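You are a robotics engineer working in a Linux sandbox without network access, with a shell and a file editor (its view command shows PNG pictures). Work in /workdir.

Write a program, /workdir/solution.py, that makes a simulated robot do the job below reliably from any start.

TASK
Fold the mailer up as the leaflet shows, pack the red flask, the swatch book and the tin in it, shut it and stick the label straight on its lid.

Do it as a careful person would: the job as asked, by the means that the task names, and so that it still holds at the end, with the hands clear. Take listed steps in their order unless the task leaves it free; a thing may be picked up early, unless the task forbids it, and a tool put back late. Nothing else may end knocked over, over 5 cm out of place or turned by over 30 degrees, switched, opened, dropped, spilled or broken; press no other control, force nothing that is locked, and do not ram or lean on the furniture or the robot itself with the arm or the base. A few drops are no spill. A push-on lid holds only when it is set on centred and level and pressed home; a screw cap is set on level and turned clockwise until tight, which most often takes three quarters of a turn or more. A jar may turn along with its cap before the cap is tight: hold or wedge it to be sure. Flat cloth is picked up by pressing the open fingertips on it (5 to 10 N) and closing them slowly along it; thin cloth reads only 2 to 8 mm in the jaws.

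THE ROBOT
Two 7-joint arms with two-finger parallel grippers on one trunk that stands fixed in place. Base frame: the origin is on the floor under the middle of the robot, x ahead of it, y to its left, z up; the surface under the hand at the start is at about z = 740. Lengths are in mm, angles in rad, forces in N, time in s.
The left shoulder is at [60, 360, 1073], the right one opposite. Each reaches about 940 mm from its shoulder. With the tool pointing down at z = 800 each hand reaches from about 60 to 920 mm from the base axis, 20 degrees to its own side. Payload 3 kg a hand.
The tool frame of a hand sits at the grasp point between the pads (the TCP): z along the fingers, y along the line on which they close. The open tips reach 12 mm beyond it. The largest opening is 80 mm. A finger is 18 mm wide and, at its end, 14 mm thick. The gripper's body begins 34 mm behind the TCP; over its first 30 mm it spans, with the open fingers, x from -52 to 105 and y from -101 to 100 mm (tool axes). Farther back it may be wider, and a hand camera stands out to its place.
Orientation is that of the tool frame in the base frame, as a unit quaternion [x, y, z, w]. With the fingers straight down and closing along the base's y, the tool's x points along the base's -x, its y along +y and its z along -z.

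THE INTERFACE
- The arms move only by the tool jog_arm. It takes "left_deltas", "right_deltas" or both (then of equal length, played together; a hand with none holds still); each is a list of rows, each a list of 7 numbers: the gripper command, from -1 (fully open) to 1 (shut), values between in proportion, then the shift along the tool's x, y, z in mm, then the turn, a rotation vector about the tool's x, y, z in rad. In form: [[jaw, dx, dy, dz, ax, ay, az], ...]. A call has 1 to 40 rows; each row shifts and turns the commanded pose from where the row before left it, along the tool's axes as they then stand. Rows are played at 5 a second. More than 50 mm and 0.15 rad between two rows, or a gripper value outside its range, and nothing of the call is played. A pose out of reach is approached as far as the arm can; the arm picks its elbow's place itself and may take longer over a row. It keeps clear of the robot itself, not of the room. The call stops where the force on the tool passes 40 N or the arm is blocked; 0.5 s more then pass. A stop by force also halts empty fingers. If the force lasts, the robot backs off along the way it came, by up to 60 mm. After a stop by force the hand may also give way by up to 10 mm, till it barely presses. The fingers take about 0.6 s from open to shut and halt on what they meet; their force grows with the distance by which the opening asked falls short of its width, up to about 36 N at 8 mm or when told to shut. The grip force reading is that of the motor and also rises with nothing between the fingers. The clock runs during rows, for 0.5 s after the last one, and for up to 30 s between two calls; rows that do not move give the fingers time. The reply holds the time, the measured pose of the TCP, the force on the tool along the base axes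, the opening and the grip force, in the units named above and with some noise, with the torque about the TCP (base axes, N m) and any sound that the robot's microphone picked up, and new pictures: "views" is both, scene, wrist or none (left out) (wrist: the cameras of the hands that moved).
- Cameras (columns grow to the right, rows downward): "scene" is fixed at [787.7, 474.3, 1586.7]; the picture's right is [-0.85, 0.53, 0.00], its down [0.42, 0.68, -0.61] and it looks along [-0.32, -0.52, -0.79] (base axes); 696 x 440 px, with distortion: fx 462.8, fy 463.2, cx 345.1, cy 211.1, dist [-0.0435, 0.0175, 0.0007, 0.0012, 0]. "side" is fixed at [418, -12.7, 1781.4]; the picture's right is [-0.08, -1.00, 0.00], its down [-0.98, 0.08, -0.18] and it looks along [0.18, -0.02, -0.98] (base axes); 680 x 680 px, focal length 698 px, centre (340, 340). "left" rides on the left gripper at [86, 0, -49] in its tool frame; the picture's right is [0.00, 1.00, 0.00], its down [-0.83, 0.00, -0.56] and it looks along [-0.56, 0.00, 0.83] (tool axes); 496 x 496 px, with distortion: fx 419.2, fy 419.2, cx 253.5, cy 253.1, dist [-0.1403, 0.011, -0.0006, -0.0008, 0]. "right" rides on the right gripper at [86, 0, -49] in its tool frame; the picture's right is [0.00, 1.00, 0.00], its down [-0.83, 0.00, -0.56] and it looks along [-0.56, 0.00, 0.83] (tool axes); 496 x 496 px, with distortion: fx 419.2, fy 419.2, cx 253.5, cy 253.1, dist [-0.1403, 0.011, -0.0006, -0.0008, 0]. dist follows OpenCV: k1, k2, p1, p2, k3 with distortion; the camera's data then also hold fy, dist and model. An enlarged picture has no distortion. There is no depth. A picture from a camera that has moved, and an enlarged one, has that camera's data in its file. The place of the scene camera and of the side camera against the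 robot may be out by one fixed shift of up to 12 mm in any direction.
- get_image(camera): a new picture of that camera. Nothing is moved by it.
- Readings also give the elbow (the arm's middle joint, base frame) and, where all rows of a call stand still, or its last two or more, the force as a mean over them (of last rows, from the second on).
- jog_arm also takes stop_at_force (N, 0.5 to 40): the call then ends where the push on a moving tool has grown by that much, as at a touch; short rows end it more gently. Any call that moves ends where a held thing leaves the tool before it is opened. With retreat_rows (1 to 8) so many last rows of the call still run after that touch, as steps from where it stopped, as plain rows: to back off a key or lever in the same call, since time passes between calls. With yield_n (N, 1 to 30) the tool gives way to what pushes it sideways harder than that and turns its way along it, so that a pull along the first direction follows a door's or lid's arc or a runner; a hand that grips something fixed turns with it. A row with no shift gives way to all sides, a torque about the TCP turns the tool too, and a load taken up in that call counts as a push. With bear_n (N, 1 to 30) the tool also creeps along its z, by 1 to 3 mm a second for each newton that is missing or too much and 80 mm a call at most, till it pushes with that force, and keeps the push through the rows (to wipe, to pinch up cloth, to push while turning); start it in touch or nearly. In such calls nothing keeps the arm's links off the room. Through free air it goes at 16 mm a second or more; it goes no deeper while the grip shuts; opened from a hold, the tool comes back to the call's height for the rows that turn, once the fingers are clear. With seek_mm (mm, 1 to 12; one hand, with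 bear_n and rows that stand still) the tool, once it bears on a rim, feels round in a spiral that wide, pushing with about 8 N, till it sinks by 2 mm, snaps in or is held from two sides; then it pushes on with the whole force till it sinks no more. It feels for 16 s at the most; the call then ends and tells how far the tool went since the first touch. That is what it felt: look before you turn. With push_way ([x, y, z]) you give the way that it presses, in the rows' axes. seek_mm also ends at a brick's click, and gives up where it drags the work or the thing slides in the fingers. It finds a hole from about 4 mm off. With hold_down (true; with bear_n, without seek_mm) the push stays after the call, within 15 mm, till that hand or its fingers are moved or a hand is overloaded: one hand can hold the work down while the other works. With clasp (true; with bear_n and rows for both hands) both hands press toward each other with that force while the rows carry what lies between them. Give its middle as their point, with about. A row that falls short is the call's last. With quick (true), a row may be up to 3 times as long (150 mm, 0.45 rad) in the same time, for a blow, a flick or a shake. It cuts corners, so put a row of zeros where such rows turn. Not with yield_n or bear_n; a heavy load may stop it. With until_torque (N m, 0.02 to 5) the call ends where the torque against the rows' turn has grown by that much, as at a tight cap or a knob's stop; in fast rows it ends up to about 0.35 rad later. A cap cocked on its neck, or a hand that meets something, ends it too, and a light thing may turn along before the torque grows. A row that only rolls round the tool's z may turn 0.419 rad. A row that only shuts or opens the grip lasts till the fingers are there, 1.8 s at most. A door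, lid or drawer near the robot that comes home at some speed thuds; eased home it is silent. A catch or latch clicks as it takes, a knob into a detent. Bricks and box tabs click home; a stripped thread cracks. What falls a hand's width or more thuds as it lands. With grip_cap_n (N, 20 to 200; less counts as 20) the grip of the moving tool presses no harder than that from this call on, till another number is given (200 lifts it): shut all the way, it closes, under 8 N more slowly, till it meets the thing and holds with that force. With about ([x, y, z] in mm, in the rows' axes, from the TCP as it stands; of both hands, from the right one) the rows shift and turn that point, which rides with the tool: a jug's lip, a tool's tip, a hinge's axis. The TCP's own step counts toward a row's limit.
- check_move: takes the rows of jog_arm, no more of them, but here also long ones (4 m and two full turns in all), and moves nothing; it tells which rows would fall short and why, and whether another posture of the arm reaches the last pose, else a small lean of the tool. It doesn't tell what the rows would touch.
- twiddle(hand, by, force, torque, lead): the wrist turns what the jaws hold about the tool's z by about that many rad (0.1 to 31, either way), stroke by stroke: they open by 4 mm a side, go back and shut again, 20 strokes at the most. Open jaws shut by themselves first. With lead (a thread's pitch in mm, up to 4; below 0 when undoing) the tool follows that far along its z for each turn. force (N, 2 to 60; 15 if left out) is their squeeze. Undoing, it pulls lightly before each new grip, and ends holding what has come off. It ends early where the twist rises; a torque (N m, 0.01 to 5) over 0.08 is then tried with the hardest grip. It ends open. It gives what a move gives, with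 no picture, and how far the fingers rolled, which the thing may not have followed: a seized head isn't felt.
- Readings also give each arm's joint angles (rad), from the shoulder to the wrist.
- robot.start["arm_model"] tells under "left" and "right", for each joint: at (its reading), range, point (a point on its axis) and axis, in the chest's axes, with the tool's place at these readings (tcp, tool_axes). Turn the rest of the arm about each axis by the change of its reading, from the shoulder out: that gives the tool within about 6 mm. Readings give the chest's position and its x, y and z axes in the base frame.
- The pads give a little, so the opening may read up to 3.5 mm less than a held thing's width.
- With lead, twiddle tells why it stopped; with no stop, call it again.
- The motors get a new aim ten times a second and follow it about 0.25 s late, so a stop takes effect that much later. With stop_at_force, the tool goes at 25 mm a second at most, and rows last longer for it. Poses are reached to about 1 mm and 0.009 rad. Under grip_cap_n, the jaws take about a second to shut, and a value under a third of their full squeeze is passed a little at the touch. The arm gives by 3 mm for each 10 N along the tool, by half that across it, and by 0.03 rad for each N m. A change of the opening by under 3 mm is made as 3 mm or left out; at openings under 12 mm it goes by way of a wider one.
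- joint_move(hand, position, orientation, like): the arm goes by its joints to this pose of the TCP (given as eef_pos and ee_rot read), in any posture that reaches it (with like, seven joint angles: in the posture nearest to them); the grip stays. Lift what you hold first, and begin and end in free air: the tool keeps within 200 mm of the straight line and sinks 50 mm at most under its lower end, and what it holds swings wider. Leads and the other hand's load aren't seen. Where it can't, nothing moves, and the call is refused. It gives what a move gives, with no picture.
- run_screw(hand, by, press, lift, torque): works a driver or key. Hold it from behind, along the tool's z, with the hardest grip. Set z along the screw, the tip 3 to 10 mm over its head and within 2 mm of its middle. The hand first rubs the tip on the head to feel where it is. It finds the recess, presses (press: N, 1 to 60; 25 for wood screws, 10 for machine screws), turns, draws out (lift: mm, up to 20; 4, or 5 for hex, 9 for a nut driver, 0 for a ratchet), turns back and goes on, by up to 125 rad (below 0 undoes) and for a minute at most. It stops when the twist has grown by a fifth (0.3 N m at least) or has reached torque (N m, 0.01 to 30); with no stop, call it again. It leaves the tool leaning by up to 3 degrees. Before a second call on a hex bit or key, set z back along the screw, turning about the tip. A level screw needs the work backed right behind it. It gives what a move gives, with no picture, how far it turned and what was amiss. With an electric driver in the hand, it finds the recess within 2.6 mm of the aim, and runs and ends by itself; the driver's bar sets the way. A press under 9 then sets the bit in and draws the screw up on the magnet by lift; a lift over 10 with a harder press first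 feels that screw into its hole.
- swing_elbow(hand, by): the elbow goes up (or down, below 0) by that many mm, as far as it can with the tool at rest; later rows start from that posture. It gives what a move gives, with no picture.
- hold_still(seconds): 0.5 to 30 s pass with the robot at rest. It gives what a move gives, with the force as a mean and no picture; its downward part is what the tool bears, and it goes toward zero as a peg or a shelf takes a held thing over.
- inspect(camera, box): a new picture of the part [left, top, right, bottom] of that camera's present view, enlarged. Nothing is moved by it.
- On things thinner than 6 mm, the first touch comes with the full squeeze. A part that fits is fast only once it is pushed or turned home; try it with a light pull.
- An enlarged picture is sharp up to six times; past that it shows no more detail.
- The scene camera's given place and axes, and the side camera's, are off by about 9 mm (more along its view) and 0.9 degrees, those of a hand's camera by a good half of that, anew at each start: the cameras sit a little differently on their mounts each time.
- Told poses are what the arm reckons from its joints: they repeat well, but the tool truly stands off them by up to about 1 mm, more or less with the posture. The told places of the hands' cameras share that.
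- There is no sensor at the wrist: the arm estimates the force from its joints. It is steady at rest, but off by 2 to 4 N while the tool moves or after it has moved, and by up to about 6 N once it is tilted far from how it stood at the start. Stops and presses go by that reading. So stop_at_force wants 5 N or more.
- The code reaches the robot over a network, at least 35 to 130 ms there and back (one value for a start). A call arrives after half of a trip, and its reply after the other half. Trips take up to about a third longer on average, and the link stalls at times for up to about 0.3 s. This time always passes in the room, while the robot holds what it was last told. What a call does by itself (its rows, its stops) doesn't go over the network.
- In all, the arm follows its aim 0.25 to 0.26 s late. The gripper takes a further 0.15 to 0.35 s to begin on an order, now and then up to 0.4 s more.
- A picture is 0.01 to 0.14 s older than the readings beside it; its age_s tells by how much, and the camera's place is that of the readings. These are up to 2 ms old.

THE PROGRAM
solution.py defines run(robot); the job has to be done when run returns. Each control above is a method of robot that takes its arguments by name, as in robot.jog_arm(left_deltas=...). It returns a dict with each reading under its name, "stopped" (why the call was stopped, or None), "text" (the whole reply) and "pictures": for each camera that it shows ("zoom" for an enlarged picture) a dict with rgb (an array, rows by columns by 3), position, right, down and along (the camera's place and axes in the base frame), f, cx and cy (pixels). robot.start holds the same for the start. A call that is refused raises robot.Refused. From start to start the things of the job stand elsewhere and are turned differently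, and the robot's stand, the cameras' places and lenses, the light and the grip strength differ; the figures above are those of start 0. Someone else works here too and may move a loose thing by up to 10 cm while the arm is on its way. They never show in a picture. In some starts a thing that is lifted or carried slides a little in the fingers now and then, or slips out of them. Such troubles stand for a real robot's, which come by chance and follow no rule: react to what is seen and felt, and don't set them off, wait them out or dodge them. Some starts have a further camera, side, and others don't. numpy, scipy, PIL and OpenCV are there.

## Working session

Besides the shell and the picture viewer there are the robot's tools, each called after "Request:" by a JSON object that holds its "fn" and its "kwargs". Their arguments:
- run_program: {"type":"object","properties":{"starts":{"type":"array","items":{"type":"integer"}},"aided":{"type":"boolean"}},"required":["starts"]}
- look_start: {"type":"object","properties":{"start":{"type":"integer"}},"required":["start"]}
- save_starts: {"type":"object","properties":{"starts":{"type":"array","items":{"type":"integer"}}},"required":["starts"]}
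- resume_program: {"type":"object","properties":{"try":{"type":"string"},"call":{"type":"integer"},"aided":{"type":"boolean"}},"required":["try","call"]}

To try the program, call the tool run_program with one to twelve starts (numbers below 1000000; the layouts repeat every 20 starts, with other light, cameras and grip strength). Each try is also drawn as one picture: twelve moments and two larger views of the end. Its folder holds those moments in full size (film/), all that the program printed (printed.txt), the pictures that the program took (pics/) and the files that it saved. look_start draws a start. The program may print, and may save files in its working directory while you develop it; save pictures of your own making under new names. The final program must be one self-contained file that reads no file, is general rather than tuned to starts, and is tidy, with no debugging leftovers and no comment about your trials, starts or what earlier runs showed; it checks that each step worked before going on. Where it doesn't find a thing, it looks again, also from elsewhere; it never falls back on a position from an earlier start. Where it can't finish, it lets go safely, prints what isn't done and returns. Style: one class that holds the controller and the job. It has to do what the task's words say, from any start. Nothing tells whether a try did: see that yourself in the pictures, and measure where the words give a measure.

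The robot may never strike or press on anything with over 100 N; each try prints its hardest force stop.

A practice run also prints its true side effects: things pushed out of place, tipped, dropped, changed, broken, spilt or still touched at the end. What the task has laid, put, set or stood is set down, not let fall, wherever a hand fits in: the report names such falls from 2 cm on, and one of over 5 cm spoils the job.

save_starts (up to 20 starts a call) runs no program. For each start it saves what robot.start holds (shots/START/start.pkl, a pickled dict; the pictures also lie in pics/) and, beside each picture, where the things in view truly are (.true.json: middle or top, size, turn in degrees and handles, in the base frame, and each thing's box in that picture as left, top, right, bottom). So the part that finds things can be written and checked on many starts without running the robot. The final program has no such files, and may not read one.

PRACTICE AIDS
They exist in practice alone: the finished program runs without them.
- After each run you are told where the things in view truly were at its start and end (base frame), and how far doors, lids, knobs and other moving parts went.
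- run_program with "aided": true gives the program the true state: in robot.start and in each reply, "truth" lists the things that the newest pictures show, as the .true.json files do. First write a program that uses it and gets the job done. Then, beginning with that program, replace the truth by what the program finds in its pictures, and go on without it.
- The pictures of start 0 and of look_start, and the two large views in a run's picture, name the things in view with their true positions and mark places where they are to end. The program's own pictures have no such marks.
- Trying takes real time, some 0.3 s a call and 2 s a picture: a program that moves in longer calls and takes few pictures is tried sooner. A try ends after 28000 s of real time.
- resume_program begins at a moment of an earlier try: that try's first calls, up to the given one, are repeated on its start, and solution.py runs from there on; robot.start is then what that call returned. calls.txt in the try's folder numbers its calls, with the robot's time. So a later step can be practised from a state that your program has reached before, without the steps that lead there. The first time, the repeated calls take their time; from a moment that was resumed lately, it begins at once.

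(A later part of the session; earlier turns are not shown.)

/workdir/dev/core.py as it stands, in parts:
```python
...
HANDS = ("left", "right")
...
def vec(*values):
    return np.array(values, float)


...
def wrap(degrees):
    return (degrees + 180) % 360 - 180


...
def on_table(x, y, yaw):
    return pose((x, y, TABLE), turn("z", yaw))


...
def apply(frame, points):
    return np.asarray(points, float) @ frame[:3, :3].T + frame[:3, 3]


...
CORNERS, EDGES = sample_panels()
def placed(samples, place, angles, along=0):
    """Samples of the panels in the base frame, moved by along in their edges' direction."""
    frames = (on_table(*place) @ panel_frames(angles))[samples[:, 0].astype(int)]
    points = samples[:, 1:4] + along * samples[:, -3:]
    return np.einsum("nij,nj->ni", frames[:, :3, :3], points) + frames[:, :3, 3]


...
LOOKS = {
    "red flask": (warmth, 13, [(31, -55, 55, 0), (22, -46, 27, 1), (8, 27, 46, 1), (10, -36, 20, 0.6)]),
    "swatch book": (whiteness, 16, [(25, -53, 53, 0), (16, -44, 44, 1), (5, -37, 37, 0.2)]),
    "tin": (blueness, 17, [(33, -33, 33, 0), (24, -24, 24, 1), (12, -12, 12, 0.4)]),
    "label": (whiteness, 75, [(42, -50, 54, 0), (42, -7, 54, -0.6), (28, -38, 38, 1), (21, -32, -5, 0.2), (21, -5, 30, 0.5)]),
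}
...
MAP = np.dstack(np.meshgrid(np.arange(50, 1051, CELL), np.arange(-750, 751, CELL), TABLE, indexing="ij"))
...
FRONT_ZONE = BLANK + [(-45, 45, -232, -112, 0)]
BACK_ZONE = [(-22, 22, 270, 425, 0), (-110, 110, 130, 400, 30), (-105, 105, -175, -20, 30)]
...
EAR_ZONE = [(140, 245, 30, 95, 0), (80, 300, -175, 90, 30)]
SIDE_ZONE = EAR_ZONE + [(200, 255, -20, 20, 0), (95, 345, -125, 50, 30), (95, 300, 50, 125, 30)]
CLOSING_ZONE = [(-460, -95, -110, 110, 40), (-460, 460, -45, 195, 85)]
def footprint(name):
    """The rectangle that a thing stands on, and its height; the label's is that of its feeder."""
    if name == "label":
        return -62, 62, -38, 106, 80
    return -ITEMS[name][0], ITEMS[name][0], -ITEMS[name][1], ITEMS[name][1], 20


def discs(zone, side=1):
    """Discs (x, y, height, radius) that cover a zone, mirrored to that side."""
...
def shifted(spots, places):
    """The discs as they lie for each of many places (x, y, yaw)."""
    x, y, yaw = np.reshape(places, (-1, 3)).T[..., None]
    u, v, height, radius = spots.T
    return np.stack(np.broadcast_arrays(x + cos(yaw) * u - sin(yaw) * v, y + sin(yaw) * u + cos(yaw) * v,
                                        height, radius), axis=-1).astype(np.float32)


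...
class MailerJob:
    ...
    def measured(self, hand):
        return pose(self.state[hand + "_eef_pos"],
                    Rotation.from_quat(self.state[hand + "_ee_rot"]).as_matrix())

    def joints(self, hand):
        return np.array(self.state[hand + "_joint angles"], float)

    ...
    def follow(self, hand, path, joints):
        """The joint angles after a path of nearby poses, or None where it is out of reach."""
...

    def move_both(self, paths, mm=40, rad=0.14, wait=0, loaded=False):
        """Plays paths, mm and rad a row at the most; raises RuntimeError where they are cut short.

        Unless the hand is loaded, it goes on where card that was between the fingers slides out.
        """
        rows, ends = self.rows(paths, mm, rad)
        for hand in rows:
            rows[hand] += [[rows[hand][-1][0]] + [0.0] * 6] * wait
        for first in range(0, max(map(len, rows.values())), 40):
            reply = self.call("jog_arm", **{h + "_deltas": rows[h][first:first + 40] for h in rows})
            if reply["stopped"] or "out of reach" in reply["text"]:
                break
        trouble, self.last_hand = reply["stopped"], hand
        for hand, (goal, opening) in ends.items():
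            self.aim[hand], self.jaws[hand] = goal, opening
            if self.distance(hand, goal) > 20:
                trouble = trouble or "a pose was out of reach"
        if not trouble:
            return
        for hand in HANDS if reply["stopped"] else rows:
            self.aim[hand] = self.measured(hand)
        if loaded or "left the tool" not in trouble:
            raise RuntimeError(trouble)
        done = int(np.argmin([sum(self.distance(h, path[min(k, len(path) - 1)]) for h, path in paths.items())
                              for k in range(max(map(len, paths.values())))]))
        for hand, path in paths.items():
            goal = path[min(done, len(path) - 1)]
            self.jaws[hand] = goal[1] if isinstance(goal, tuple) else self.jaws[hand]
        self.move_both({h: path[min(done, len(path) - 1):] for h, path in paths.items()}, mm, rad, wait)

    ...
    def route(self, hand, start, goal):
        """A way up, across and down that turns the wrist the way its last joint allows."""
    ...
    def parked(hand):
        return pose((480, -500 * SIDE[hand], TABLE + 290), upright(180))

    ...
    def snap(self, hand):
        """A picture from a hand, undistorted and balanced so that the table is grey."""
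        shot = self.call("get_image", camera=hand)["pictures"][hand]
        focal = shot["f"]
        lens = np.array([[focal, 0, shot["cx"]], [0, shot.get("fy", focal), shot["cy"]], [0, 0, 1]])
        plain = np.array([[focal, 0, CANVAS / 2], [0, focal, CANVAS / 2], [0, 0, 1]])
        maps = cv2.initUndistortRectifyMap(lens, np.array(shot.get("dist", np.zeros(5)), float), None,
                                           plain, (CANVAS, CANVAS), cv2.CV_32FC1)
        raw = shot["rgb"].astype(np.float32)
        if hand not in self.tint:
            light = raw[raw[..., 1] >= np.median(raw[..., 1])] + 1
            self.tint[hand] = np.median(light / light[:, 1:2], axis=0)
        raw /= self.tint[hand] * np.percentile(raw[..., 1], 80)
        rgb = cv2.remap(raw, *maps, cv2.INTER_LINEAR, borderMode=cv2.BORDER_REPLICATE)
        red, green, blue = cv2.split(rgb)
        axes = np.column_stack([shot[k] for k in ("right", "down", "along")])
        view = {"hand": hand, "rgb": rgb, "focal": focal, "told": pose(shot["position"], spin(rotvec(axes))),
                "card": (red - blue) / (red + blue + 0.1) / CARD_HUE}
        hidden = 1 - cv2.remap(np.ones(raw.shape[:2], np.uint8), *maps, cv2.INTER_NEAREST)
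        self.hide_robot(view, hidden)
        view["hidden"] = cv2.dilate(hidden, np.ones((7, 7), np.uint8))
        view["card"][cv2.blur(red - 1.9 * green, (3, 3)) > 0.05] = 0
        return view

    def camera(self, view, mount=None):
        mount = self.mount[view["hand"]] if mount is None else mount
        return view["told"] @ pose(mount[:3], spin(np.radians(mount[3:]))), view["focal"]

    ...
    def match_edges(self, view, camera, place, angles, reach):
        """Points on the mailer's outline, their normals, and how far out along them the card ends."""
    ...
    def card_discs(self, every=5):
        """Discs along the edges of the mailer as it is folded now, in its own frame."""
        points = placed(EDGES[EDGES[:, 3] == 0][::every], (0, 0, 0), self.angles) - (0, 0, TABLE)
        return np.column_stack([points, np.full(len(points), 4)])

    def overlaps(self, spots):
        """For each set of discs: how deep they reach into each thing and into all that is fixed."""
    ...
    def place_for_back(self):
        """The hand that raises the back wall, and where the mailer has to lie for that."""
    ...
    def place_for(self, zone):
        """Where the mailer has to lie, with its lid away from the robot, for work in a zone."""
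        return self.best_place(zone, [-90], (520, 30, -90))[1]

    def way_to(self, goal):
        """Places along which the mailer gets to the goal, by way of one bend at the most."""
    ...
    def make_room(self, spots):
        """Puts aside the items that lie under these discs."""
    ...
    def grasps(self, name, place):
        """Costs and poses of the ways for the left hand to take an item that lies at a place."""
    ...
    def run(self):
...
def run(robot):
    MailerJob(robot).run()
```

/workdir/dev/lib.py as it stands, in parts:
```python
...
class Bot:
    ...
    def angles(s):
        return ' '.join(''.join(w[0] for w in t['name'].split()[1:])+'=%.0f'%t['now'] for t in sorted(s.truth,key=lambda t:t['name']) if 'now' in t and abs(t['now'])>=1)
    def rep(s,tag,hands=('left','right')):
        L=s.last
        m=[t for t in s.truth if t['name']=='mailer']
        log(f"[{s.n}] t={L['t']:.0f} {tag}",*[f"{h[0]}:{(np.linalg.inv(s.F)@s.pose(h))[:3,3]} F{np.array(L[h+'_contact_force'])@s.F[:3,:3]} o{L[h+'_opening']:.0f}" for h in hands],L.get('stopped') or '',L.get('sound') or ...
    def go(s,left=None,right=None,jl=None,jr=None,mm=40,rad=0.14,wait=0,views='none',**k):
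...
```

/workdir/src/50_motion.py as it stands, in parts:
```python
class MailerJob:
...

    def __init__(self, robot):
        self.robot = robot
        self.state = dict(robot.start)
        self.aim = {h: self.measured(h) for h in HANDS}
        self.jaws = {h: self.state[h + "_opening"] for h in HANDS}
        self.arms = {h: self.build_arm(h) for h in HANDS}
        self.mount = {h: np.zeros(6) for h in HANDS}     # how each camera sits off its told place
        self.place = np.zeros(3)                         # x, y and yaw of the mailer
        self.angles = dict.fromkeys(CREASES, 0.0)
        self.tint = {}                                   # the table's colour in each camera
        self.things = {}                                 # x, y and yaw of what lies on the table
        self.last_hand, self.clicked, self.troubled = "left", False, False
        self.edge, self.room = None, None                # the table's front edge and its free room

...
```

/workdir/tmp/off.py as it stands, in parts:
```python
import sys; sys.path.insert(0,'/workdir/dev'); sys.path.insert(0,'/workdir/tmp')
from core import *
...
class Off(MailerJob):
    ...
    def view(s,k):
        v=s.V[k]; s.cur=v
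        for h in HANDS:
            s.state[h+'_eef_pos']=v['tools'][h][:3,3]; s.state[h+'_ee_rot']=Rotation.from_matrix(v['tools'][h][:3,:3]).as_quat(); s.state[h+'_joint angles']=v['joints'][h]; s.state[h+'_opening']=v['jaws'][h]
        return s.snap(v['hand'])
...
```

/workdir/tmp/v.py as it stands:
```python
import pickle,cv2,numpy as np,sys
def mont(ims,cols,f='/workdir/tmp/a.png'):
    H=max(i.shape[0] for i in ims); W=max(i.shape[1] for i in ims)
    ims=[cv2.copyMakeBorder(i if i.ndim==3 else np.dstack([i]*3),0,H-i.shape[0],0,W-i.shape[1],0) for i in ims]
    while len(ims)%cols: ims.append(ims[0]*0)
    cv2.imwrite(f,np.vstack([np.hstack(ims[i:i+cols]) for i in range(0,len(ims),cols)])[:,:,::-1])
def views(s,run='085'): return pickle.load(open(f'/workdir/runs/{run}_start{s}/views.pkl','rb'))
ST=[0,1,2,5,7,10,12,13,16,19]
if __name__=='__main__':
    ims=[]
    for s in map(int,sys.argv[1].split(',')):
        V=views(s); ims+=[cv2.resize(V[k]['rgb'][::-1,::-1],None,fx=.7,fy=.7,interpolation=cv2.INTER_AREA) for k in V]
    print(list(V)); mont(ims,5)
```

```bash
        for hand, side in holds:
            path = [on_table(*place) @ wall_grip(side, -57.7, 39) for place in [self.place, *way]]
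            if self.rehearse((hand, path)) > 20 and self.in_reach(hand, path[::2]):
                break
        else:
            raise RuntimeError("the mailer can't be carried there")
        self.take_hold(hand, side)
        if np.abs(way[-1] - self.place).max() > 5:
            self.move(hand, path, mm=15, rad=0.08, loaded=True)
            self.place = np.r_[goal[:2], wrap(goal[2])]
            self.work(hand, wall_grip(side, -57.7, 36), mm=2, wait=1)
        return hand

    def fold_back(self):
        """Lifts the lid by its edge, raises the back wall under it in two goes and overbends it."""
        def tuck_edge(back, lid, tuck, squeeze):
            (y, z), normal = on_chain(LID_CHAIN, (back, lid, tuck), 212.5)
            return pose((0, y + 1.5 * normal[0] + 14 - squeeze, z + TIP - 1.1 + ground), along)

        def corner(y, z, lean=20):
            return touching((0, y, z), upright(90, -lean), (-7, 0, TIP))

        def swing(radius, angle):
            return corner(56.5 + radius * cos(angle) - 18 * sin(20), 1.5 + radius * sin(angle) - 18 * cos(20))

        def bend(angle):
            point, normal = on_chain(LID_CHAIN, (angle,), 45)
            return corner(*(point + 1.5 * normal), np.interp(angle, (90, 160), (28, 24)))

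        def hold(y, z):
            return floor_press(0, y, z, -90, 24)

        scan = {"back": range(0, 100, 10), "lid": range(-20, 50, 10), "front": range(50, 100, 10)}
        if self.troubled:
            self.look(*HANDS, scan=scan)
        lifter, goal = self.place_for_back()
        holder, along = OTHER[lifter], upright(toward(SIDE[lifter]))
        self.let_go(self.bring(goal, discs(BACK_ZONE), sorted(
            itertools.product(HANDS, (-1, 1)), key=lambda h: h[1] * SIDE[h[0]] * sin(self.place[2] / 2 + goal[2] / 2))))
        self.look(self.last_hand, OTHER[self.last_hand], scan=scan)
        self.park(holder)
        self.approach(lifter, pose((0, 290, 70), along), 0)
        self.approach(holder, hold(-25, 100), 80)
        self.work(holder, [hold(-15, 50), hold(-15, 30), hold(-36, 23)], mm=12)
        self.work(holder, hold(-36, 9.5), mm=2, wait=1)
        if self.angles["back"] + self.angles["lid"] < 10:
            ground = self.feel_table(lifter, pose((0, 289, TIP), along))
            self.work(lifter, [tuck_edge(0, 0, 0, -5), tuck_edge(0, 0, 0, 2)], mm=1.5, wait=1)
            keys = ramp([(0, 0, 0, 2), (4, 4, 1.4, 2), (7, 8, 3, 2.5), (7, 38, 5, 2), (3, 16, 2, 2)], (6, 3, 8, 4))
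            self.work(lifter, [tuck_edge(*key) for key in keys[:17]], wait=2)
            self.work(lifter, [tuck_edge(*key) for key in keys[17:]] + [pose((0, 295, 55), along)])
        if self.angles["back"] < 25:
            angles = (6, 8, 10, 13, 16, 20, 25, *range(30, 103, 6))
            self.work(lifter, [pose((0, 300, 45), upright(90, -20)), swing(222, 6), swing(214, 6)]
                      + [swing(np.interp(a, (6, 25, 60, 90, 105), (210, 209, 206, 200, 198)), a) for a in angles], wait=2)
            self.work(lifter, [swing(198, a) for a in range(96, 40, -8)] + [corner(240, 110)])
        self.work(lifter, corner(240, 30, 28))
        self.work(lifter, [corner(y, z, 28) for y, z in ((190, 12), (136, 10), (115, 27), (88, 41), (68, 46))], mm=15)
        self.work(lifter, [bend(a) for a in np.linspace(85, 155, 18)], wait=2)
        self.dwell(12)
        self.work(lifter, [bend(a) for a in range(140, 79, -10)] + [corner(150, 46, 28), corner(220, 60, 28)], wait=2)
        self.work(holder, hold(-36, 30), mm=10)
        self.work(holder, [hold(-15, 32), hold(-20, 70), hold(-60, 120)])
        self.angles.update(back=84, lid=-12, front=70)
        self.park(holder)
        self.look(lifter, holder, scan=scan)
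        if self.angles["back"] < 72:
            raise RuntimeError("the back wall isn't up")

    # ------------------------------------------------------------------ ears and sides

    def hold_for(self, hand, zone):
        """Has the other hand hold the mailer where this one has room in a zone."""
        self.bring(self.place_for(zone), zone, [(OTHER[hand], -SIDE[hand])])

    def fold_ear(self, hand, end):
        side, name = SIDE[hand], "back" if end > 0 else "front"
        radius = 66 if end > 0 else 42

        def push(angle, **options):
            return ear_push(side, end, self.angles[name], angle, **options)[0]

        start = push(0, gap=6, radius=radius)
        if self.aim[hand][2, 3] > TABLE + 120:
            self.travel(hand, on_table(*self.place) @ raised(start, 50), 80)
        self.work(hand, [raised(start, 50), start], mm=30)
        self.work(hand, [push(0, gap=6)] + [push(a) for a in np.linspace(0, 140, 21)], mm=10, wait=2)
        self.dwell(8)
        self.work(hand, [push(a) for a in np.linspace(140, 65, 7)] + [push(65, gap=12), raised(push(65, gap=12), 50)])
        self.angles[f"{hand} {name} ear"] = 82

    def fold_ears(self, hand, zone=EAR_ZONE):
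        """Folds in both ears on a hand's side; the other hand is left holding the mailer."""
        ears = {f"{hand} front ear": -1, f"{hand} back ear": 1}
        scan = {ear: range(0, 91, 15) for ear in ears}
        if self.troubled:
            self.look(*HANDS, scan=scan)
        self.hold_for(hand, discs(zone, SIDE[hand]))
        for _ in range(3):
            self.look(hand, scan=scan)
            open_ears = [end for ear, end in ears.items() if self.angles[ear] < 55]
            if not open_ears:
                return
            for end in open_ears:
                self.fold_ear(hand, end)
        raise RuntimeError(f"the {hand} ears aren't in")

    def roll_over(self, hand):
        """Tips the box onto the side flap of this hand, which breaks that flap's first crease."""
        holder, side = OTHER[hand], SIDE[hand]
        hinge = on_table(*self.place) @ pose((side * 93, 0, 1.5))
        held = np.linalg.inv(hinge) @ self.aim[holder]

        def tipped(angle):
            return raised(hinge @ pose(rotation=turn("y", side * angle)) @ held, min(2.5, angle / 2))

        self.park(hand)
        self.move(holder, [tipped(a) for a in np.linspace(0, 62, 16)[1:]], wait=15, loaded=True)
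        self.move(holder, [tipped(a) for a in (*np.linspace(62, 4, 15), 2, 1, 0)], wait=2, loaded=True)
        self.angles[hand + " wall"] = 27

    def roll_in(self, hand):
        """Raises the outer wall, and rolls the lining over the ears and down inside."""
        side = SIDE[hand]
        self.travel(hand, on_table(*self.place) @ inner_finger(side, (235, 0, 130), 0)[0], 0)
        self.work(hand, flap_edge(side, 22, -14, 15), mm=25)
        keys = ramp([(22, -14, 15), (24, 2, 18), (40, 3, 22), (70, 3, 22)], (4, 5, 7))
        self.work(hand, [flap_edge(side, *key) for key in keys], wait=1)
        keys = ramp([(70, 3, 3, 35, 0), (90, 8, 6, 35, 20), (90, 25, 8, 35, 56), (90, 58, 8, 38, 56)], (5, 6, 6))
        self.work(hand, [flap_face(side, *key) for key in keys[:11]], mm=8, wait=2)
        self.work(hand, [flap_face(side, *key) for key in keys[11:]], mm=8, wait=2)
        for key in ((102, 46, 56, 22), (98, 36, 48, 20), (96, 34, 42, 8), (96.5, 31, 34, -4), (97, 27, 28, -8),
                    (96.5, 24, 22, -5), (95.5, 22, 16, -1), (94.5, 21, 11, 3), (94, 21, 8, 4)):
            self.work(hand, flap_pinch(side, *key), mm=3, rad=0.06, wait=1)

    def latch(self, hand):
        """Squeezes the rolled side and presses it down with the palm until its tabs click."""
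        def astride(z):
            return pose((SIDE[hand] * 89.2, 0, z), upright(-90))

        self.clicked = False
        self.work(hand, astride(30), 7.5, wait=5)
        for z in (22, 18, 15, 12, 11):
            if not self.clicked:
                self.work(hand, astride(z), mm=1.6, wait=2)
        self.work(hand, astride(27), mm=4)
        self.grip(hand, 30)
        self.work(hand, astride(110), mm=25)
        if not self.clicked:
            raise RuntimeError(f"the {hand} side didn't latch")
        self.angles.update({hand + " wall": 90, hand + " top": 82, hand + " lining": 97, "back": 88})

    def fold_side(self, hand):
        self.fold_ears(hand, SIDE_ZONE)
        if self.angles[hand + " wall"] < 15:
            self.roll_over(hand)
            self.look(hand, scan={hand + " wall": range(0, 50, 10)})
        self.roll_in(hand)
        self.latch(hand)
E
cat > src/85_close.py <<'E'

    # ------------------------------------------------------------------ wings, tuck and lid

    def hold_tuck(self, hand):
        self.approach(hand, tuck_grip(SIDE[hand], above=55), 70)
        self.work(hand, tuck_grip(SIDE[hand]), mm=20)
        if not 1.5 < self.grip(hand, 0) < 5:
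            raise RuntimeError("the tuck isn't in the fingers")

    def bend_wing(self, hand):
        """Sweeps a wing round and pinches it against the lid."""
        side = SIDE[hand]
        self.travel(hand, on_table(*self.place) @ wing_push(side, 0, gap=15, radius=110, tilt=45, height=110)[0], 40)
        self.work(hand, [wing_push(side, 0, gap=15, radius=70), wing_push(side, 0, gap=15)])
        self.work(hand, [wing_push(side, a) for a in np.linspace(0, 130, 21)], mm=10, wait=1)
        self.work(hand, [wing_push(side, *key) for key in np.linspace((130, 40), (161, 14.4), 8)], wait=3)
        self.dwell(8)

    def release_wing(self, hand):
        side = SIDE[hand]
        self.work(hand, [wing_push(side, 161, 28)] + [wing_push(side, a) for a in np.linspace(140, 80, 7)]
                  + [wing_push(side, 80, gap=50), wing_push(side, 0, gap=15, radius=140, tilt=45, height=150)])
        self.angles[hand + " wing"] = 92

    def fold_right_wing(self):
        scan = {"right wing": range(0, 121, 15)}
        self.look(*HANDS, scan=scan)
        if self.angles["right wing"] < 75:
            self.park("right")
            self.hold_tuck("left")
            self.bend_wing("right")
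            self.release_wing("right")
            self.grip("left", 50)
            self.work("left", tuck_grip(-1, above=55))
            self.look("left", "right", scan=scan)
        if self.angles["right wing"] < 75:
            raise RuntimeError("the right wing isn't folded")

    def fold_left_wing_and_tuck(self):
        """The left hand folds its wing and, pinching it, holds the lid for the right to fold the tuck."""
        scan = {"left wing": range(0, 121, 15), "tuck": range(0, 100, 10)}
        if self.troubled:
            self.look(*HANDS, scan=scan)
        self.park("left")
        self.hold_tuck("right")
        self.bend_wing("left")
        self.work("right", [tuck_grip(1, a) for a in np.linspace(0, 72, 16)], wait=10)
        self.work("right", [tuck_grip(1, a) for a in np.linspace(72, 34, 6)], wait=1)
        self.grip("right", 60)
        self.work("right", [tuck_grip(1, 34, 50), raised(tuck_push(34, 12)[0], 45), tuck_push(34, 12)])
        self.work("right", [tuck_push(a) for a in np.linspace(34, 122, 16)], mm=10, wait=2)
        self.dwell(8)
        self.work("right", [tuck_push(a) for a in np.linspace(122, 60, 7)] + [raised(tuck_push(60, 10)[0], 50)])
        self.angles["tuck"] = 70
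        self.release_wing("left")
        self.look("left", "right", scan=scan)
        if self.angles["left wing"] < 75 or self.angles["tuck"] < 55:
            raise RuntimeError("the left wing or the tuck isn't folded")

    def shut(self):
        """The left hand holds the box down; the right steers the tuck in and presses the lid home."""
        def rest(x, z):
            return level(-1, (-x, 0, z), 82)

        scan = {"lid": range(-20, 101, 10)}
        self.look(*HANDS, scan=scan)
        self.park("right")
        self.approach("left", rest(130, 90), 60)
        self.work("left", rest(91, 68))
        self.work("left", rest(91, 52), mm=1.5, wait=2)
        lid = self.angles["lid"]
        self.travel("right", on_table(*self.place) @ raised(lid_push(lid, 99, 80, 12)[0], 70), 80)
        self.work("right", lid_push(lid, 99, 80, 12))
        self.work("right", [lid_push(a, np.interp(a, (0, 48), (99, 95)), 80) for a in np.linspace(lid, 48, 16)]
                  + [lid_push(48, 95, 56)], mm=12, wait=3)
        keys = [(50, 66), (56, 88), (60, 104), (63, 108), (71, 105)]
        for pair, count in zip(zip(keys, keys[1:]), (5, 5, 3, 5)):
            self.work("right", [lid_straddle(*key, 56) for key in ramp(pair, [count])], mm=5, wait=1)
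        keys = ramp([(71, 52), (78, 62), (86, 62), (91.5, 62)], (5, 4, 5))
        self.work("right", [lid_push(*key, 56) for key in keys], mm=5, wait=2)
        self.dwell(5)
        self.move("right", raised(self.aim["right"], 60), mm=20)
        self.work("left", [rest(91, 70), rest(150, 100)], mm=15)
        self.angles.update(lid=90, tuck=90)
        self.look("left", "right", scan=scan)
        if self.angles["lid"] < 84:
            raise RuntimeError("the lid isn't shut")

    # ------------------------------------------------------------------ the label

    def label_frame(self):
        return on_table(*self.things["label"]) @ pose((0, -38, 75))

    def peel_label(self):
        """Takes the label by the end that overhangs the feeder; returns the side and slant of the grip."""
        self.park("left")
        for view in self.outlooks("right", (*self.things["label"][:2], TABLE + 75), 10, 280, (0, 50, -50)):
            likeness, place = self.spot("label", view, self.things["label"], (110, 110))
            if likeness > LIKE - 0.05:
                self.things["label"] = place
                break
        else:
            self.locate(["label"])
            raise RuntimeError("the label isn't where it was")
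        frame, options = self.label_frame(), []
        for side, slant in ((1, 50), (1, 35), (1, 65), (-1, 50), (-1, 65)):
            path = [frame @ label_grip(side, slant, y, z, 40, 30)[0] for y, z in ((-30, 90), (-25, -3), (4, 13))]
            fixed = self.overlaps(hand_discs(path[1], 30))["fixed"]
            if self.rehearse(("right", path)) > 20 and self.in_reach("right", path):
                options.append((max(fixed + 10, 0) + 0.1 * len(options), side, slant))
        if not options:
            raise RuntimeError("the label is out of reach")
        _, side, slant = min(options)

        def at(y, z, opening):
            return label_grip(side, slant, y, z, 40, opening)

        self.travel("right", frame @ at(-30, 90, 30)[0], 30)
        self.move("right", at(-25, -3, 30), frame=frame, mm=25)
        self.move("right", at(0, -3, 30), frame=frame, mm=8, wait=1)
        self.move("right", [at(0.5, 4, 30), at(2, 9, 30), at(4, 13, 30)], frame=frame, mm=2, wait=1)
        self.move("right", [at(4, 13, w) for w in np.linspace(30, 0, 11)], frame=frame, wait=5)
        self.move("right", [at(9, 28, 0), at(20, 45, 0), at(25, 90, 0)], frame=frame, mm=3, wait=1)
        return side, slant

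    def stick_label(self):
        """Lays the label on the lid, where the left hand holds it as the right lets go, and presses it."""
        def at(y, z, pitch, opening=0):
            tool, opening = label_grip(side, slant, y, z - 2, pitch, opening)
            return pose((22, -42, 58.3)) @ tool, opening

        def finger(x, y, z):
            return level(-1, (x, y, z), 60)

        side, slant = self.peel_label()
        self.travel("right", on_table(*self.place) @ at(21, 110, 40)[0])
        self.work("right", at(21, 62, 40), mm=20)
        keys = ((21, 52, 40), (16, 45, 42), (12, 38, 46), (10.5, 31, 52), (11, 25, 58), (12.5, 22, 60))
        self.work("right", [at(*key) for key in keys], mm=2, wait=3)
        self.travel("left", on_table(*self.place) @ finger(-80, 14, 130), 0)
        self.work("left", [finger(-10, 14, 75), finger(14, 14, 63)], mm=20)
        self.work("left", finger(14, 14, 55), mm=1.5, wait=3)
        self.work("right", [at(12.5, 22, 60, w) for w in np.linspace(0, 16, 5)], wait=3)
        self.work("right", [at(0, 20, 60, 16), at(-12, 20, 60, 16)], mm=2, wait=3)
        self.work("right", [at(-40, 40, 60, 16), at(-80, 120, 40, 16)], mm=12)
        self.park("right")
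        for y in (-22, 0, 24):
            self.move("left", raised(self.aim["left"], 14), mm=3)
            self.work("left", finger(22, y, 66), mm=8)
            self.work("left", finger(22, y, 55), mm=1.5, wait=3)
        self.move("left", raised(self.aim["left"], 25), mm=3)
        self.park("left")
E
cat > src/90_job.py <<'E'

    # ------------------------------------------------------------------ the job

    def attempt(self, step, *arguments):
        """Runs a step; where it goes wrong, clears the hands and has it start over from what it sees."""
        self.troubled = False
        for tries_left in (3, 2, 1, 0):
            try:
                return step(*arguments)
            except RuntimeError as trouble:
                self.report(trouble)
                self.withdraw()
                self.troubled = True
                if not tries_left:
                    raise

    @staticmethod
    def report(trouble):
        print("Trouble:", trouble)

    def fold_left_ears(self):
        self.fold_ears("left")
        self.hand_over("right")

    def fold_right_side(self):
        self.fold_side("right")
        self.hand_over("left")

    def fold_left_side(self):
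        self.fold_side("left")
        self.park("left")
        goal, grip = self.place_for(discs(CLOSING_ZONE)), np.linalg.inv(on_table(*self.place)) @ self.aim["right"]
        way = self.way_to(goal)
        if max(depth for name, depth in self.overlaps(shifted(self.card_discs(3), way).reshape(-1, 4)).items()) < 0:
            self.move("right", [raised(on_table(*p) @ grip, 3) for p in [self.place, *way]], mm=15, rad=0.08, loaded=True)
            self.place = goal
            self.work("right", grip, mm=2, wait=1)
        self.let_go("right")

    def hand_over(self, holder):
        self.let_go(holder)
        self.look(holder, OTHER[holder])

    def steps(self):
        return [("finding the things", self.survey), ("the front wall", self.fold_front),
                ("the back wall", self.fold_back), ("the left ears", self.fold_left_ears),
                ("the right side", self.fold_right_side), ("the left side", self.fold_left_side),
                ("the right wing", self.fold_right_wing), ("the left wing and the tuck", self.fold_left_wing_and_tuck),
                *((f"packing the {name}", lambda name=name: self.pack(name)) for name in ITEMS),
                ("shutting the lid", self.shut), ("the label", self.stick_label)]

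    def run(self):
        steps = self.steps()
        for index, (_, step) in enumerate(steps):
            try:
                self.attempt(step)
            except (RuntimeError, self.robot.Refused):
                self.withdraw()
                print("Not done:", ", ".join(name for name, _ in steps[index:]))
                return
        print("The mailer is folded, packed, shut and labelled.")


def run(robot):
    MailerJob(robot).run()
E
sed -i 's/        self.last_hand, self.clicked = "left", False/        self.last_hand, self.clicked, self.troubled = "left", False, False/' src/50_motion.py
dev/mk; python3 -c "
import sys; sys.path.insert(0,'dev'); import core"; wc -l dev/core.py; python3 -m pyflakes dev/core.py 2>&1 | head
```

```text
1607 dev/core.py
python3.13: No module named pyflakes
```

```bash
cd /workdir; wc -l src/*; cat > dev/dbg.py <<'E'
import sys,os,time,pickle,traceback; sys.path.insert(0,'/workdir/dev')
from core import *
np.set_printoptions(precision=1,suppress=True,linewidth=220)
LOG=open('log.txt','a')
def log(*a): print(*a,file=LOG,flush=True)
SHORT={'mailer front wall':'front','mailer back wall':'back','mailer lid':'lid','mailer tuck flap':'tuck'}
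for h in HANDS:
    for a,b in(('lid wing','wing'),('front ear','front ear'),('back ear','back ear'),('outer wall','wall'),('wall top','top'),('inner wall','lining')): SHORT[f'mailer {h} {a}']=f'{h} {b}'
ab=lambda n:''.join(w[:2] if w in('wing','wall') else w[0] for w in n.split()) if ' ' in n else n[:2]
class Dbg(MailerJob):
    n=0; verbose=False; first=0; last=99
    def __init__(s,robot):
        super().__init__(robot); s.truth=robot.start.get('truth',[]); s.known={t['name']:t for t in s.truth}; s.kept=[]; s.trace=open('trace.txt','a')
    def call(s,control,**k):
        r=super().call(control,**k); s.n+=1
        for l in r.get('text','').split('\n'):
            if any(w in l for w in('heard','out of reach')): log(f'  ~[{s.n}]',l[:220])
        if r.get('stopped'): log(f'  !![{s.n}]',r['stopped'][:200])
        if r.get('truth'): s.truth=r['truth']; s.known.update({t['name']:t for t in s.truth})
        f=[x for x in traceback.extract_stack() if x.filename.endswith('core.py') and x.name not in('call','move','move_both','work','grip','dwell','snap','travel','attempt','run')]
        print(s.line(f'{f[-1].name}:{f[-1].lineno}' if f else '',HANDS),file=s.trace,flush=True)
        return r
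    def true_angles(s): return {SHORT[t['name']]:t['now'] for t in s.known.values() if t['name'] in SHORT and 'now' in t}
    def line(s,tag,hands):
        L=s.state; F=on_table(*s.place); m=s.known.get('mailer')
        e=np.r_[(vec(*m['centre'][:2])-s.place[:2])@F[:2,:2],wrap(m['yaw']-s.place[2])] if m else ''
        return ' '.join(map(str,(f"[{s.n}] t={L['t']:.0f} {tag}",*[f"{h[0]}:{(np.linalg.inv(F)@s.measured(h))[:3,3].round().astype(int)} F{(np.array(L[h+'_contact_force'])@F[:3,:3]).round().astype(int)} o{L[h+'_opening']:.0f}" for h in hands if s.measured(h)[2,3]<990],'|',' '.join(f'{ab(k)}={v:.0f}' for k,v in s.true_angles().items() if abs(v)>=2),'err',e)))
    def rep(s,tag,hands=HANDS): log(s.line(tag,hands))
    def fit(s,views,slack,reaches=(12,8,5,3,3),calibrate=False):
        q=super().fit(views,slack,reaches,calibrate); s.q=q; s.views=views
        return q
    def save(s,name,views):
        ims=[]
        for v in views:
            im=np.clip(v['rgb']*170,0,255).astype('uint8'); im[v['hidden']>0]//=2
            for q,e in zip(*s.match_edges(v,s.camera(v),s.place,s.angles,3)[2:]): cv2.circle(im,tuple(q.round().astype(int).tolist()),1,(0,255,0) if abs(e)<1.5 else (255,0,0),-1)
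            ims.append(im[::-1,::-1,::-1])
        cv2.imwrite(f'v{s.n:03d}_{name}.jpg',np.hstack(ims))
    def look(s,*hands,scan=None):
        s.q=-1
        try: super().look(*hands,scan=scan)
        finally:
            T=s.true_angles(); s.rep(f"look q={s.q:.2f} "+' '.join(f'{ab(k)}{s.angles[k]-v:+.0f}' for k,v in T.items() if abs(s.angles[k]-v)>=4),[]); s.save('look',s.views)
    def spot(s,name,view,around,half,lift=0):
        l,p=super().spot(name,view,around,half,lift); t=s.known.get(name)
        if half[0]<200 or l<.7 and (view['hand']=='right')==(name=='label'): log(f'  spot[{s.n}]',name,round(float(l),2),p,t and (p-vec(*t['centre'][:2],t['yaw']))[:2])
        return l,p
    def report(s,trouble):
        s.rep('TROUBLE '+str(trouble)[:80])
        try: cv2.imwrite(f'v{s.n:03d}_trouble.jpg',s.call('get_image',camera='scene')['pictures']['scene']['rgb'][:,:,::-1])
        except Exception as e: log(e)
    def front_postures(s):
        r=super().front_postures(); log('  front',r[:3],r[3][:,0],r[3][:,2]); return r
    def bring(s,goal,zone,holds):
        log('  bring',s.place,'->',goal); h=super().bring(goal,zone,holds); s.rep('brought by '+h); return h
    def feel_table(s,h,t):
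        g=super().feel_table(h,t); log('  ground',round(g,2)); return g
    def put_aside(s,name,spots):
        a=s.things[name]; super().put_aside(name,spots); log('  aside',name,a,s.things[name])
    def steps(s):
        def wrap_(i,n,f):
            def g():
                pickle.dump((s.n,{k:getattr(s,k) for k in KEEP}),open(f'state{i}.pkl','wb')); log(f'== {i} {n} (call {s.n}, t={s.state["t"]:.0f})'); f()
            return g
        return [(n,wrap_(i,n,f)) for i,(n,f) in enumerate(super().steps())][s.first:s.last+1]
KEEP=('mount','place','angles','tint','things','edge','room','jaws','last_hand')
def go(robot,first=0,last=99,state=None,cls=None):
    b=(cls or Dbg)(robot); b.first,b.last=first,last
    if state:
        b.n,d=pickle.load(open(state,'rb')); b.__dict__.update(d)
    try: b.run()
    except Exception: log(traceback.format_exc())
    b.rep('END'); log({n:(t['centre'],t['yaw'],t['tilt']) for n,t in b.known.items() if n in LOOKS})
E
cd tmp; cat > t.py <<'E'
from off import *
class P(Off):
    def in_reach(s,*a): return True
    def pick_up(s,n): return np.linalg.inv(s.grasps(n,s.things[n])[0][1])@on_table(*s.things[n])
    def carry(s,*a): pass
    def move(s,*a,**k): pass
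    def grip(s,*a): pass
ims=[]
for st in ST:
    j=P(st); j.place,j.things,j.edge,j.room=pickle.load(open(f'map{st}.pkl','rb')); t0=time.time()
    for h in HANDS:
        q=j.follow(h,j.route(h,j.aim[h],j.parked(h)),j.joints(h)); j.state[h+'_joint angles']=q; j.aim[h]=j.parked(h)
    im=np.where(j.room[...,None]==0,(120,60,60),(200,200,200)).astype('uint8'); im[MAP[...,0]<j.edge]//=2; im=cv2.resize(im,None,fx=1.5,fy=1.5)
    px=lambda p:np.rint((np.asarray(p)[...,1::-1]-(-750,50))/5*1.5).astype(int)
    def card(c):
        for q in px(placed(EDGES[::2],j.place,j.angles)): cv2.circle(im,tuple(q.tolist()),0,c,-1)
    def things(c):
        for n,p in j.things.items():
            x0,x1,y0,y1,_=footprint(n); cv2.polylines(im,[px(apply(on_table(*p),[(x0,y0,0),(x1,y0,0),(x1,y1,0),(x0,y1,0)]))],1,c)
    card((150,100,0)); things((0,0,0)); o=[]
    T0=dict(j.things); j.make_room(shifted(discs(FRONT_ZONE),j.place)); f=j.front_postures(); o.append(f'{f[1]} {f[2]} {f[3][:,0].round(1)} {f[3][:,2].round(2)}'); j.angles['front']=85
    lifter,A=j.place_for_back()
    for goal,zone,c in((A,discs(BACK_ZONE),(0,0,255)),(None,discs(EAR_ZONE,-1),(0,160,0)),(None,discs(SIDE_ZONE,1),(255,0,0)),(None,discs(SIDE_ZONE,-1),(0,160,160)),(None,discs(CLOSING_ZONE),(200,0,200))):
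        goal=j.place_for(zone) if goal is None else goal; way=j.way_to(goal)
        sp=np.vstack([*shifted(j.card_discs(3),way),shifted(zone,goal)[0]]); j.make_room(sp); d=j.overlaps(sp)
        o.append(f"{goal.astype(int)} {d['fixed']:.0f}/{d['label']:.0f}"); j.place=goal; card(c); cv2.polylines(im,[px(way)],0,c)
        j.angles.update(back=85,lid=-12)
        if c==(255,0,0): j.angles.update({'right wall':90,'right top':82,'right lining':97,'right front ear':90,'right back ear':90})
        if c==(0,160,160): j.angles.update({'left wall':90,'left top':82,'left lining':97,'left front ear':90,'left back ear':90})
    things((255,0,0)); print(st,j.edge,' | '.join(o),[n for n in T0 if T0[n] is not j.things[n]],round(time.time()-t0)); ims.append(im[::-1,::-1].copy()); cv2.putText(ims[-1],str(st),(5,20),0,.7,(255,255,0),2)
mont(ims,4)
E
python3 t.py
```

```text
   25 src/10_head.py
   29 src/15_const.py
   74 src/20_geom.py
   68 src/30_model.py
   51 src/35_things.py
   52 src/40_zones.py
  123 src/45_poses.py
  234 src/50_motion.py
  184 src/60_see.py
   87 src/65_things.py
   75 src/70_plan.py
  144 src/75_items.py
  244 src/80_fold.py
  152 src/85_close.py
   65 src/90_job.py
 1607 total
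0 395.0 left 28 [1.  0.  0.2] [ 0.21 -0.03 -0.98] | [536 -88 -30] -31/3 | [524 -28 -90] -111/-11 | [512   8 -90] -202/-12 | [512 -16 -90] -212/-99 | [512 -16 -90] -62/-99 [] 3
1 250.0 right 28 [-1.   0.   0.2] [-0.21 -0.03 -0.98] | [464 -76 -10] -11/-17 | [500 -52 -90] -16/-14 | [548 176 -90] -12/-38 | [524  68 -90] -46/-99 | [476  44 -90] -17/-99 ['tin'] 3
2 250.0 left 28 [-1.  0. -0.] [ 0.   -0.03 -1.  ] | [464 -88 -20] -11/-54 | [512  -4 -90] -11/-99 | [512  -4 -90] -37/-15 | [548  -4 -90] -27/-99 | [464  20 -90] -17/-99 ['red flask'] 5
5 200.0 right -28 [1. 0. 0.] [ 0.   -0.03 -1.  ] | [380 -64 -30] -12/-35 | [500   8 -90] -41/-33 | [392  56 -90] -51/-15 | [500  20 -90] -41/-99 | [428  32 -90] -17/-99 ['red flask'] 4
7 250.0 right -28 [-1.  0. -0.] [ 0.   -0.03 -1.  ] | [452 -52 -10] -36/-19 | [500 -16 -90] -34/-18 | [476 104 -90] -91/-19 | [512 -16 -90] -52/-99 | [488   8 -90] -12/-99 ['red flask'] 4
10 395.0 left 28 [1. 0. 0.] [ 0.   -0.03 -1.  ] | [ 512  104 -180] -61/-11 | [536  -4 -90] -131/-96 | [524  20 -90] -187/-16 | [524  20 -90] -182/-99 | [524  20 -90] -60/-99 ['red flask', 'swatch book', 'tin'] 6
12 200.0 left -28 [-1.   0.   0.2] [-0.21 -0.03 -0.98] | [ 440   80 -160] -12/-22 | [500  44 -90] -11/-48 | [512 140 -90] -27/-14 | [524  68 -90] -12/-99 | [452  44 -90] -17/-99 ['swatch book'] 4
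13 445.0 left -28 [1.  0.  0.2] [ 0.21 -0.03 -0.98] | [ 584  116 -160] -61/-16 | [536  56 -90] -128/-99 | [536  80 -90] -232/-14 | [536  68 -90] -170/-99 | [536  68 -90] -16/-99 ['red flask', 'tin'] 5
16 250.0 left 28 [-1.  0. -0.] [ 0.   -0.03 -1.  ] | [ 416  116 -190] -71/-9 | [524  56 -90] -17/-7 | [440 152 -90] -76/-10 | [512  44 -90] -42/-99 | [476  32 -90] -12/-83 ['red flask', 'tin'] 6
19 350.0 left 28 [-1.   0.   0.2] [-0.21 -0.03 -0.98] | [488 -64 -20] -26/-15 | [512  -4 -90] -86/-44 | [524  92 -90] -127/-19 | [524  68 -90] -159/-99 | [524  68 -90] -22/-99 ['swatch book'] 5
```

View /workdir/tmp/a.png

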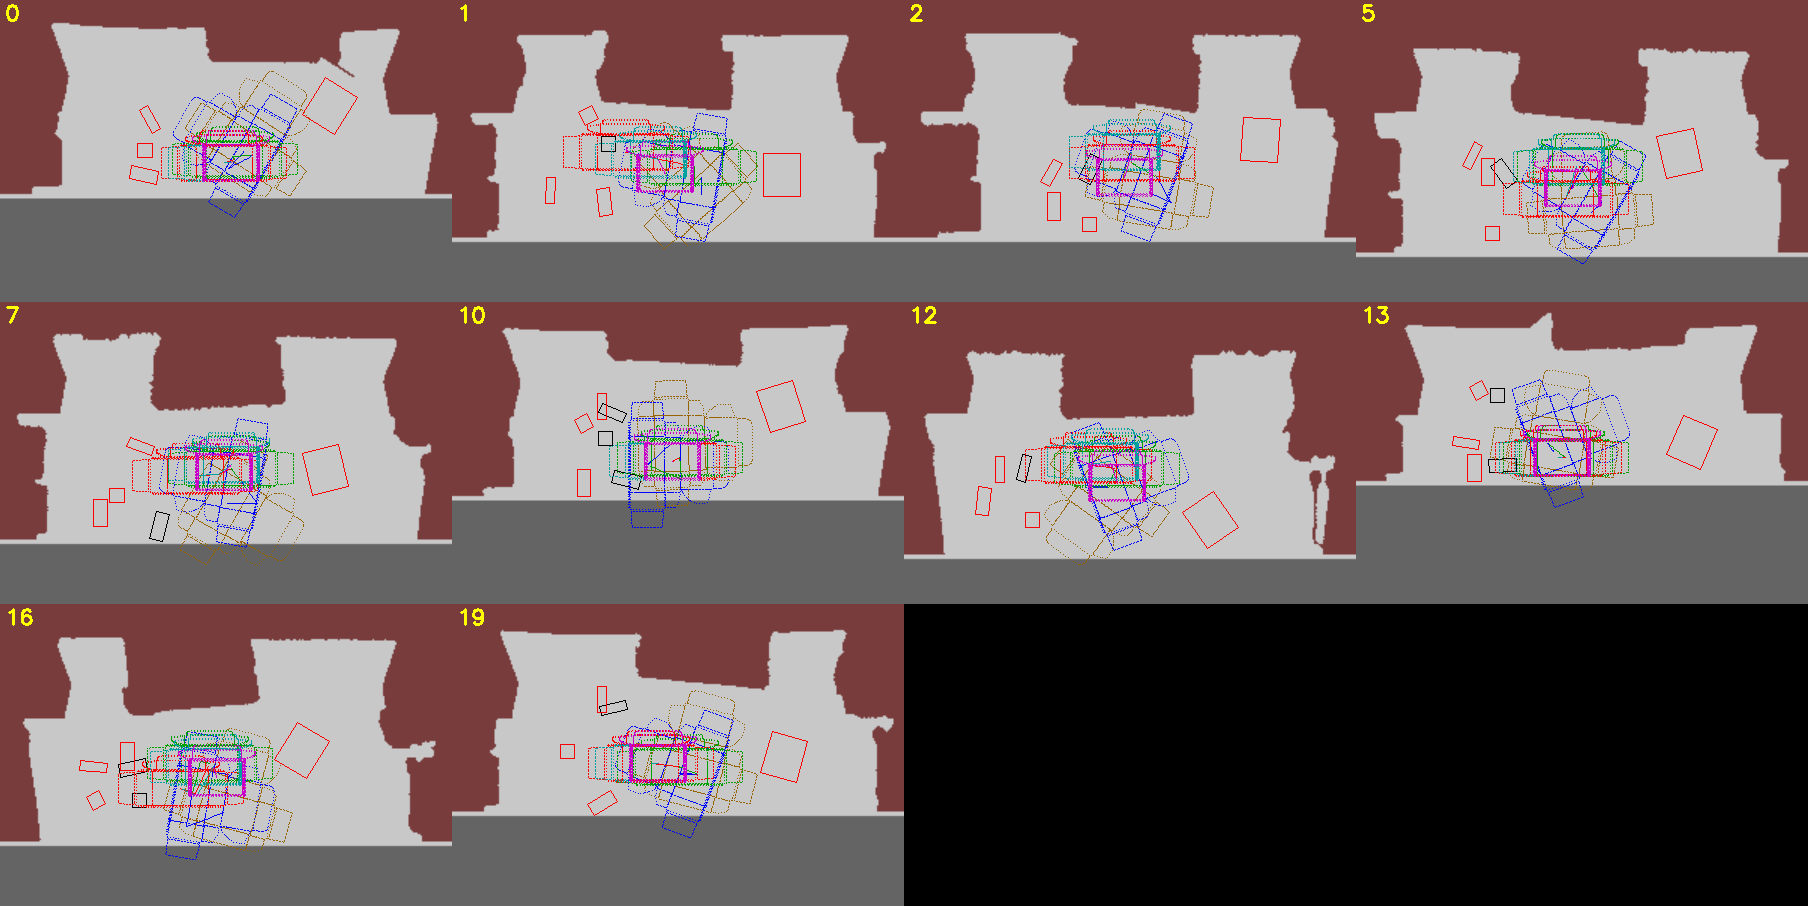

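```bash
cd /workdir; python3 - <<'E'
p='src/90_job.py'; s=open(p).read()
s=s.replace("for tries_left in (3, 2, 1, 0):","for tries_left in reversed(range(self.tries)):"); open(p,'w').write(s)
p='src/50_motion.py'; s=open(p).read()
s=s.replace('''    def __init__(self, robot):''','''    tries = 4                                            # how often a step is tried

    def __init__(self, robot):'''); open(p,'w').write(s)
E
sed -i 's/    n=0; verbose=False;/    n=0; tries=2; verbose=False;/' dev/dbg.py; dev/mk
cat > solution.py <<'E'
import sys; sys.path.insert(0,'/workdir/dev')
from dbg import *
def run(robot): go(robot)
E
```

```text
(no output)
```

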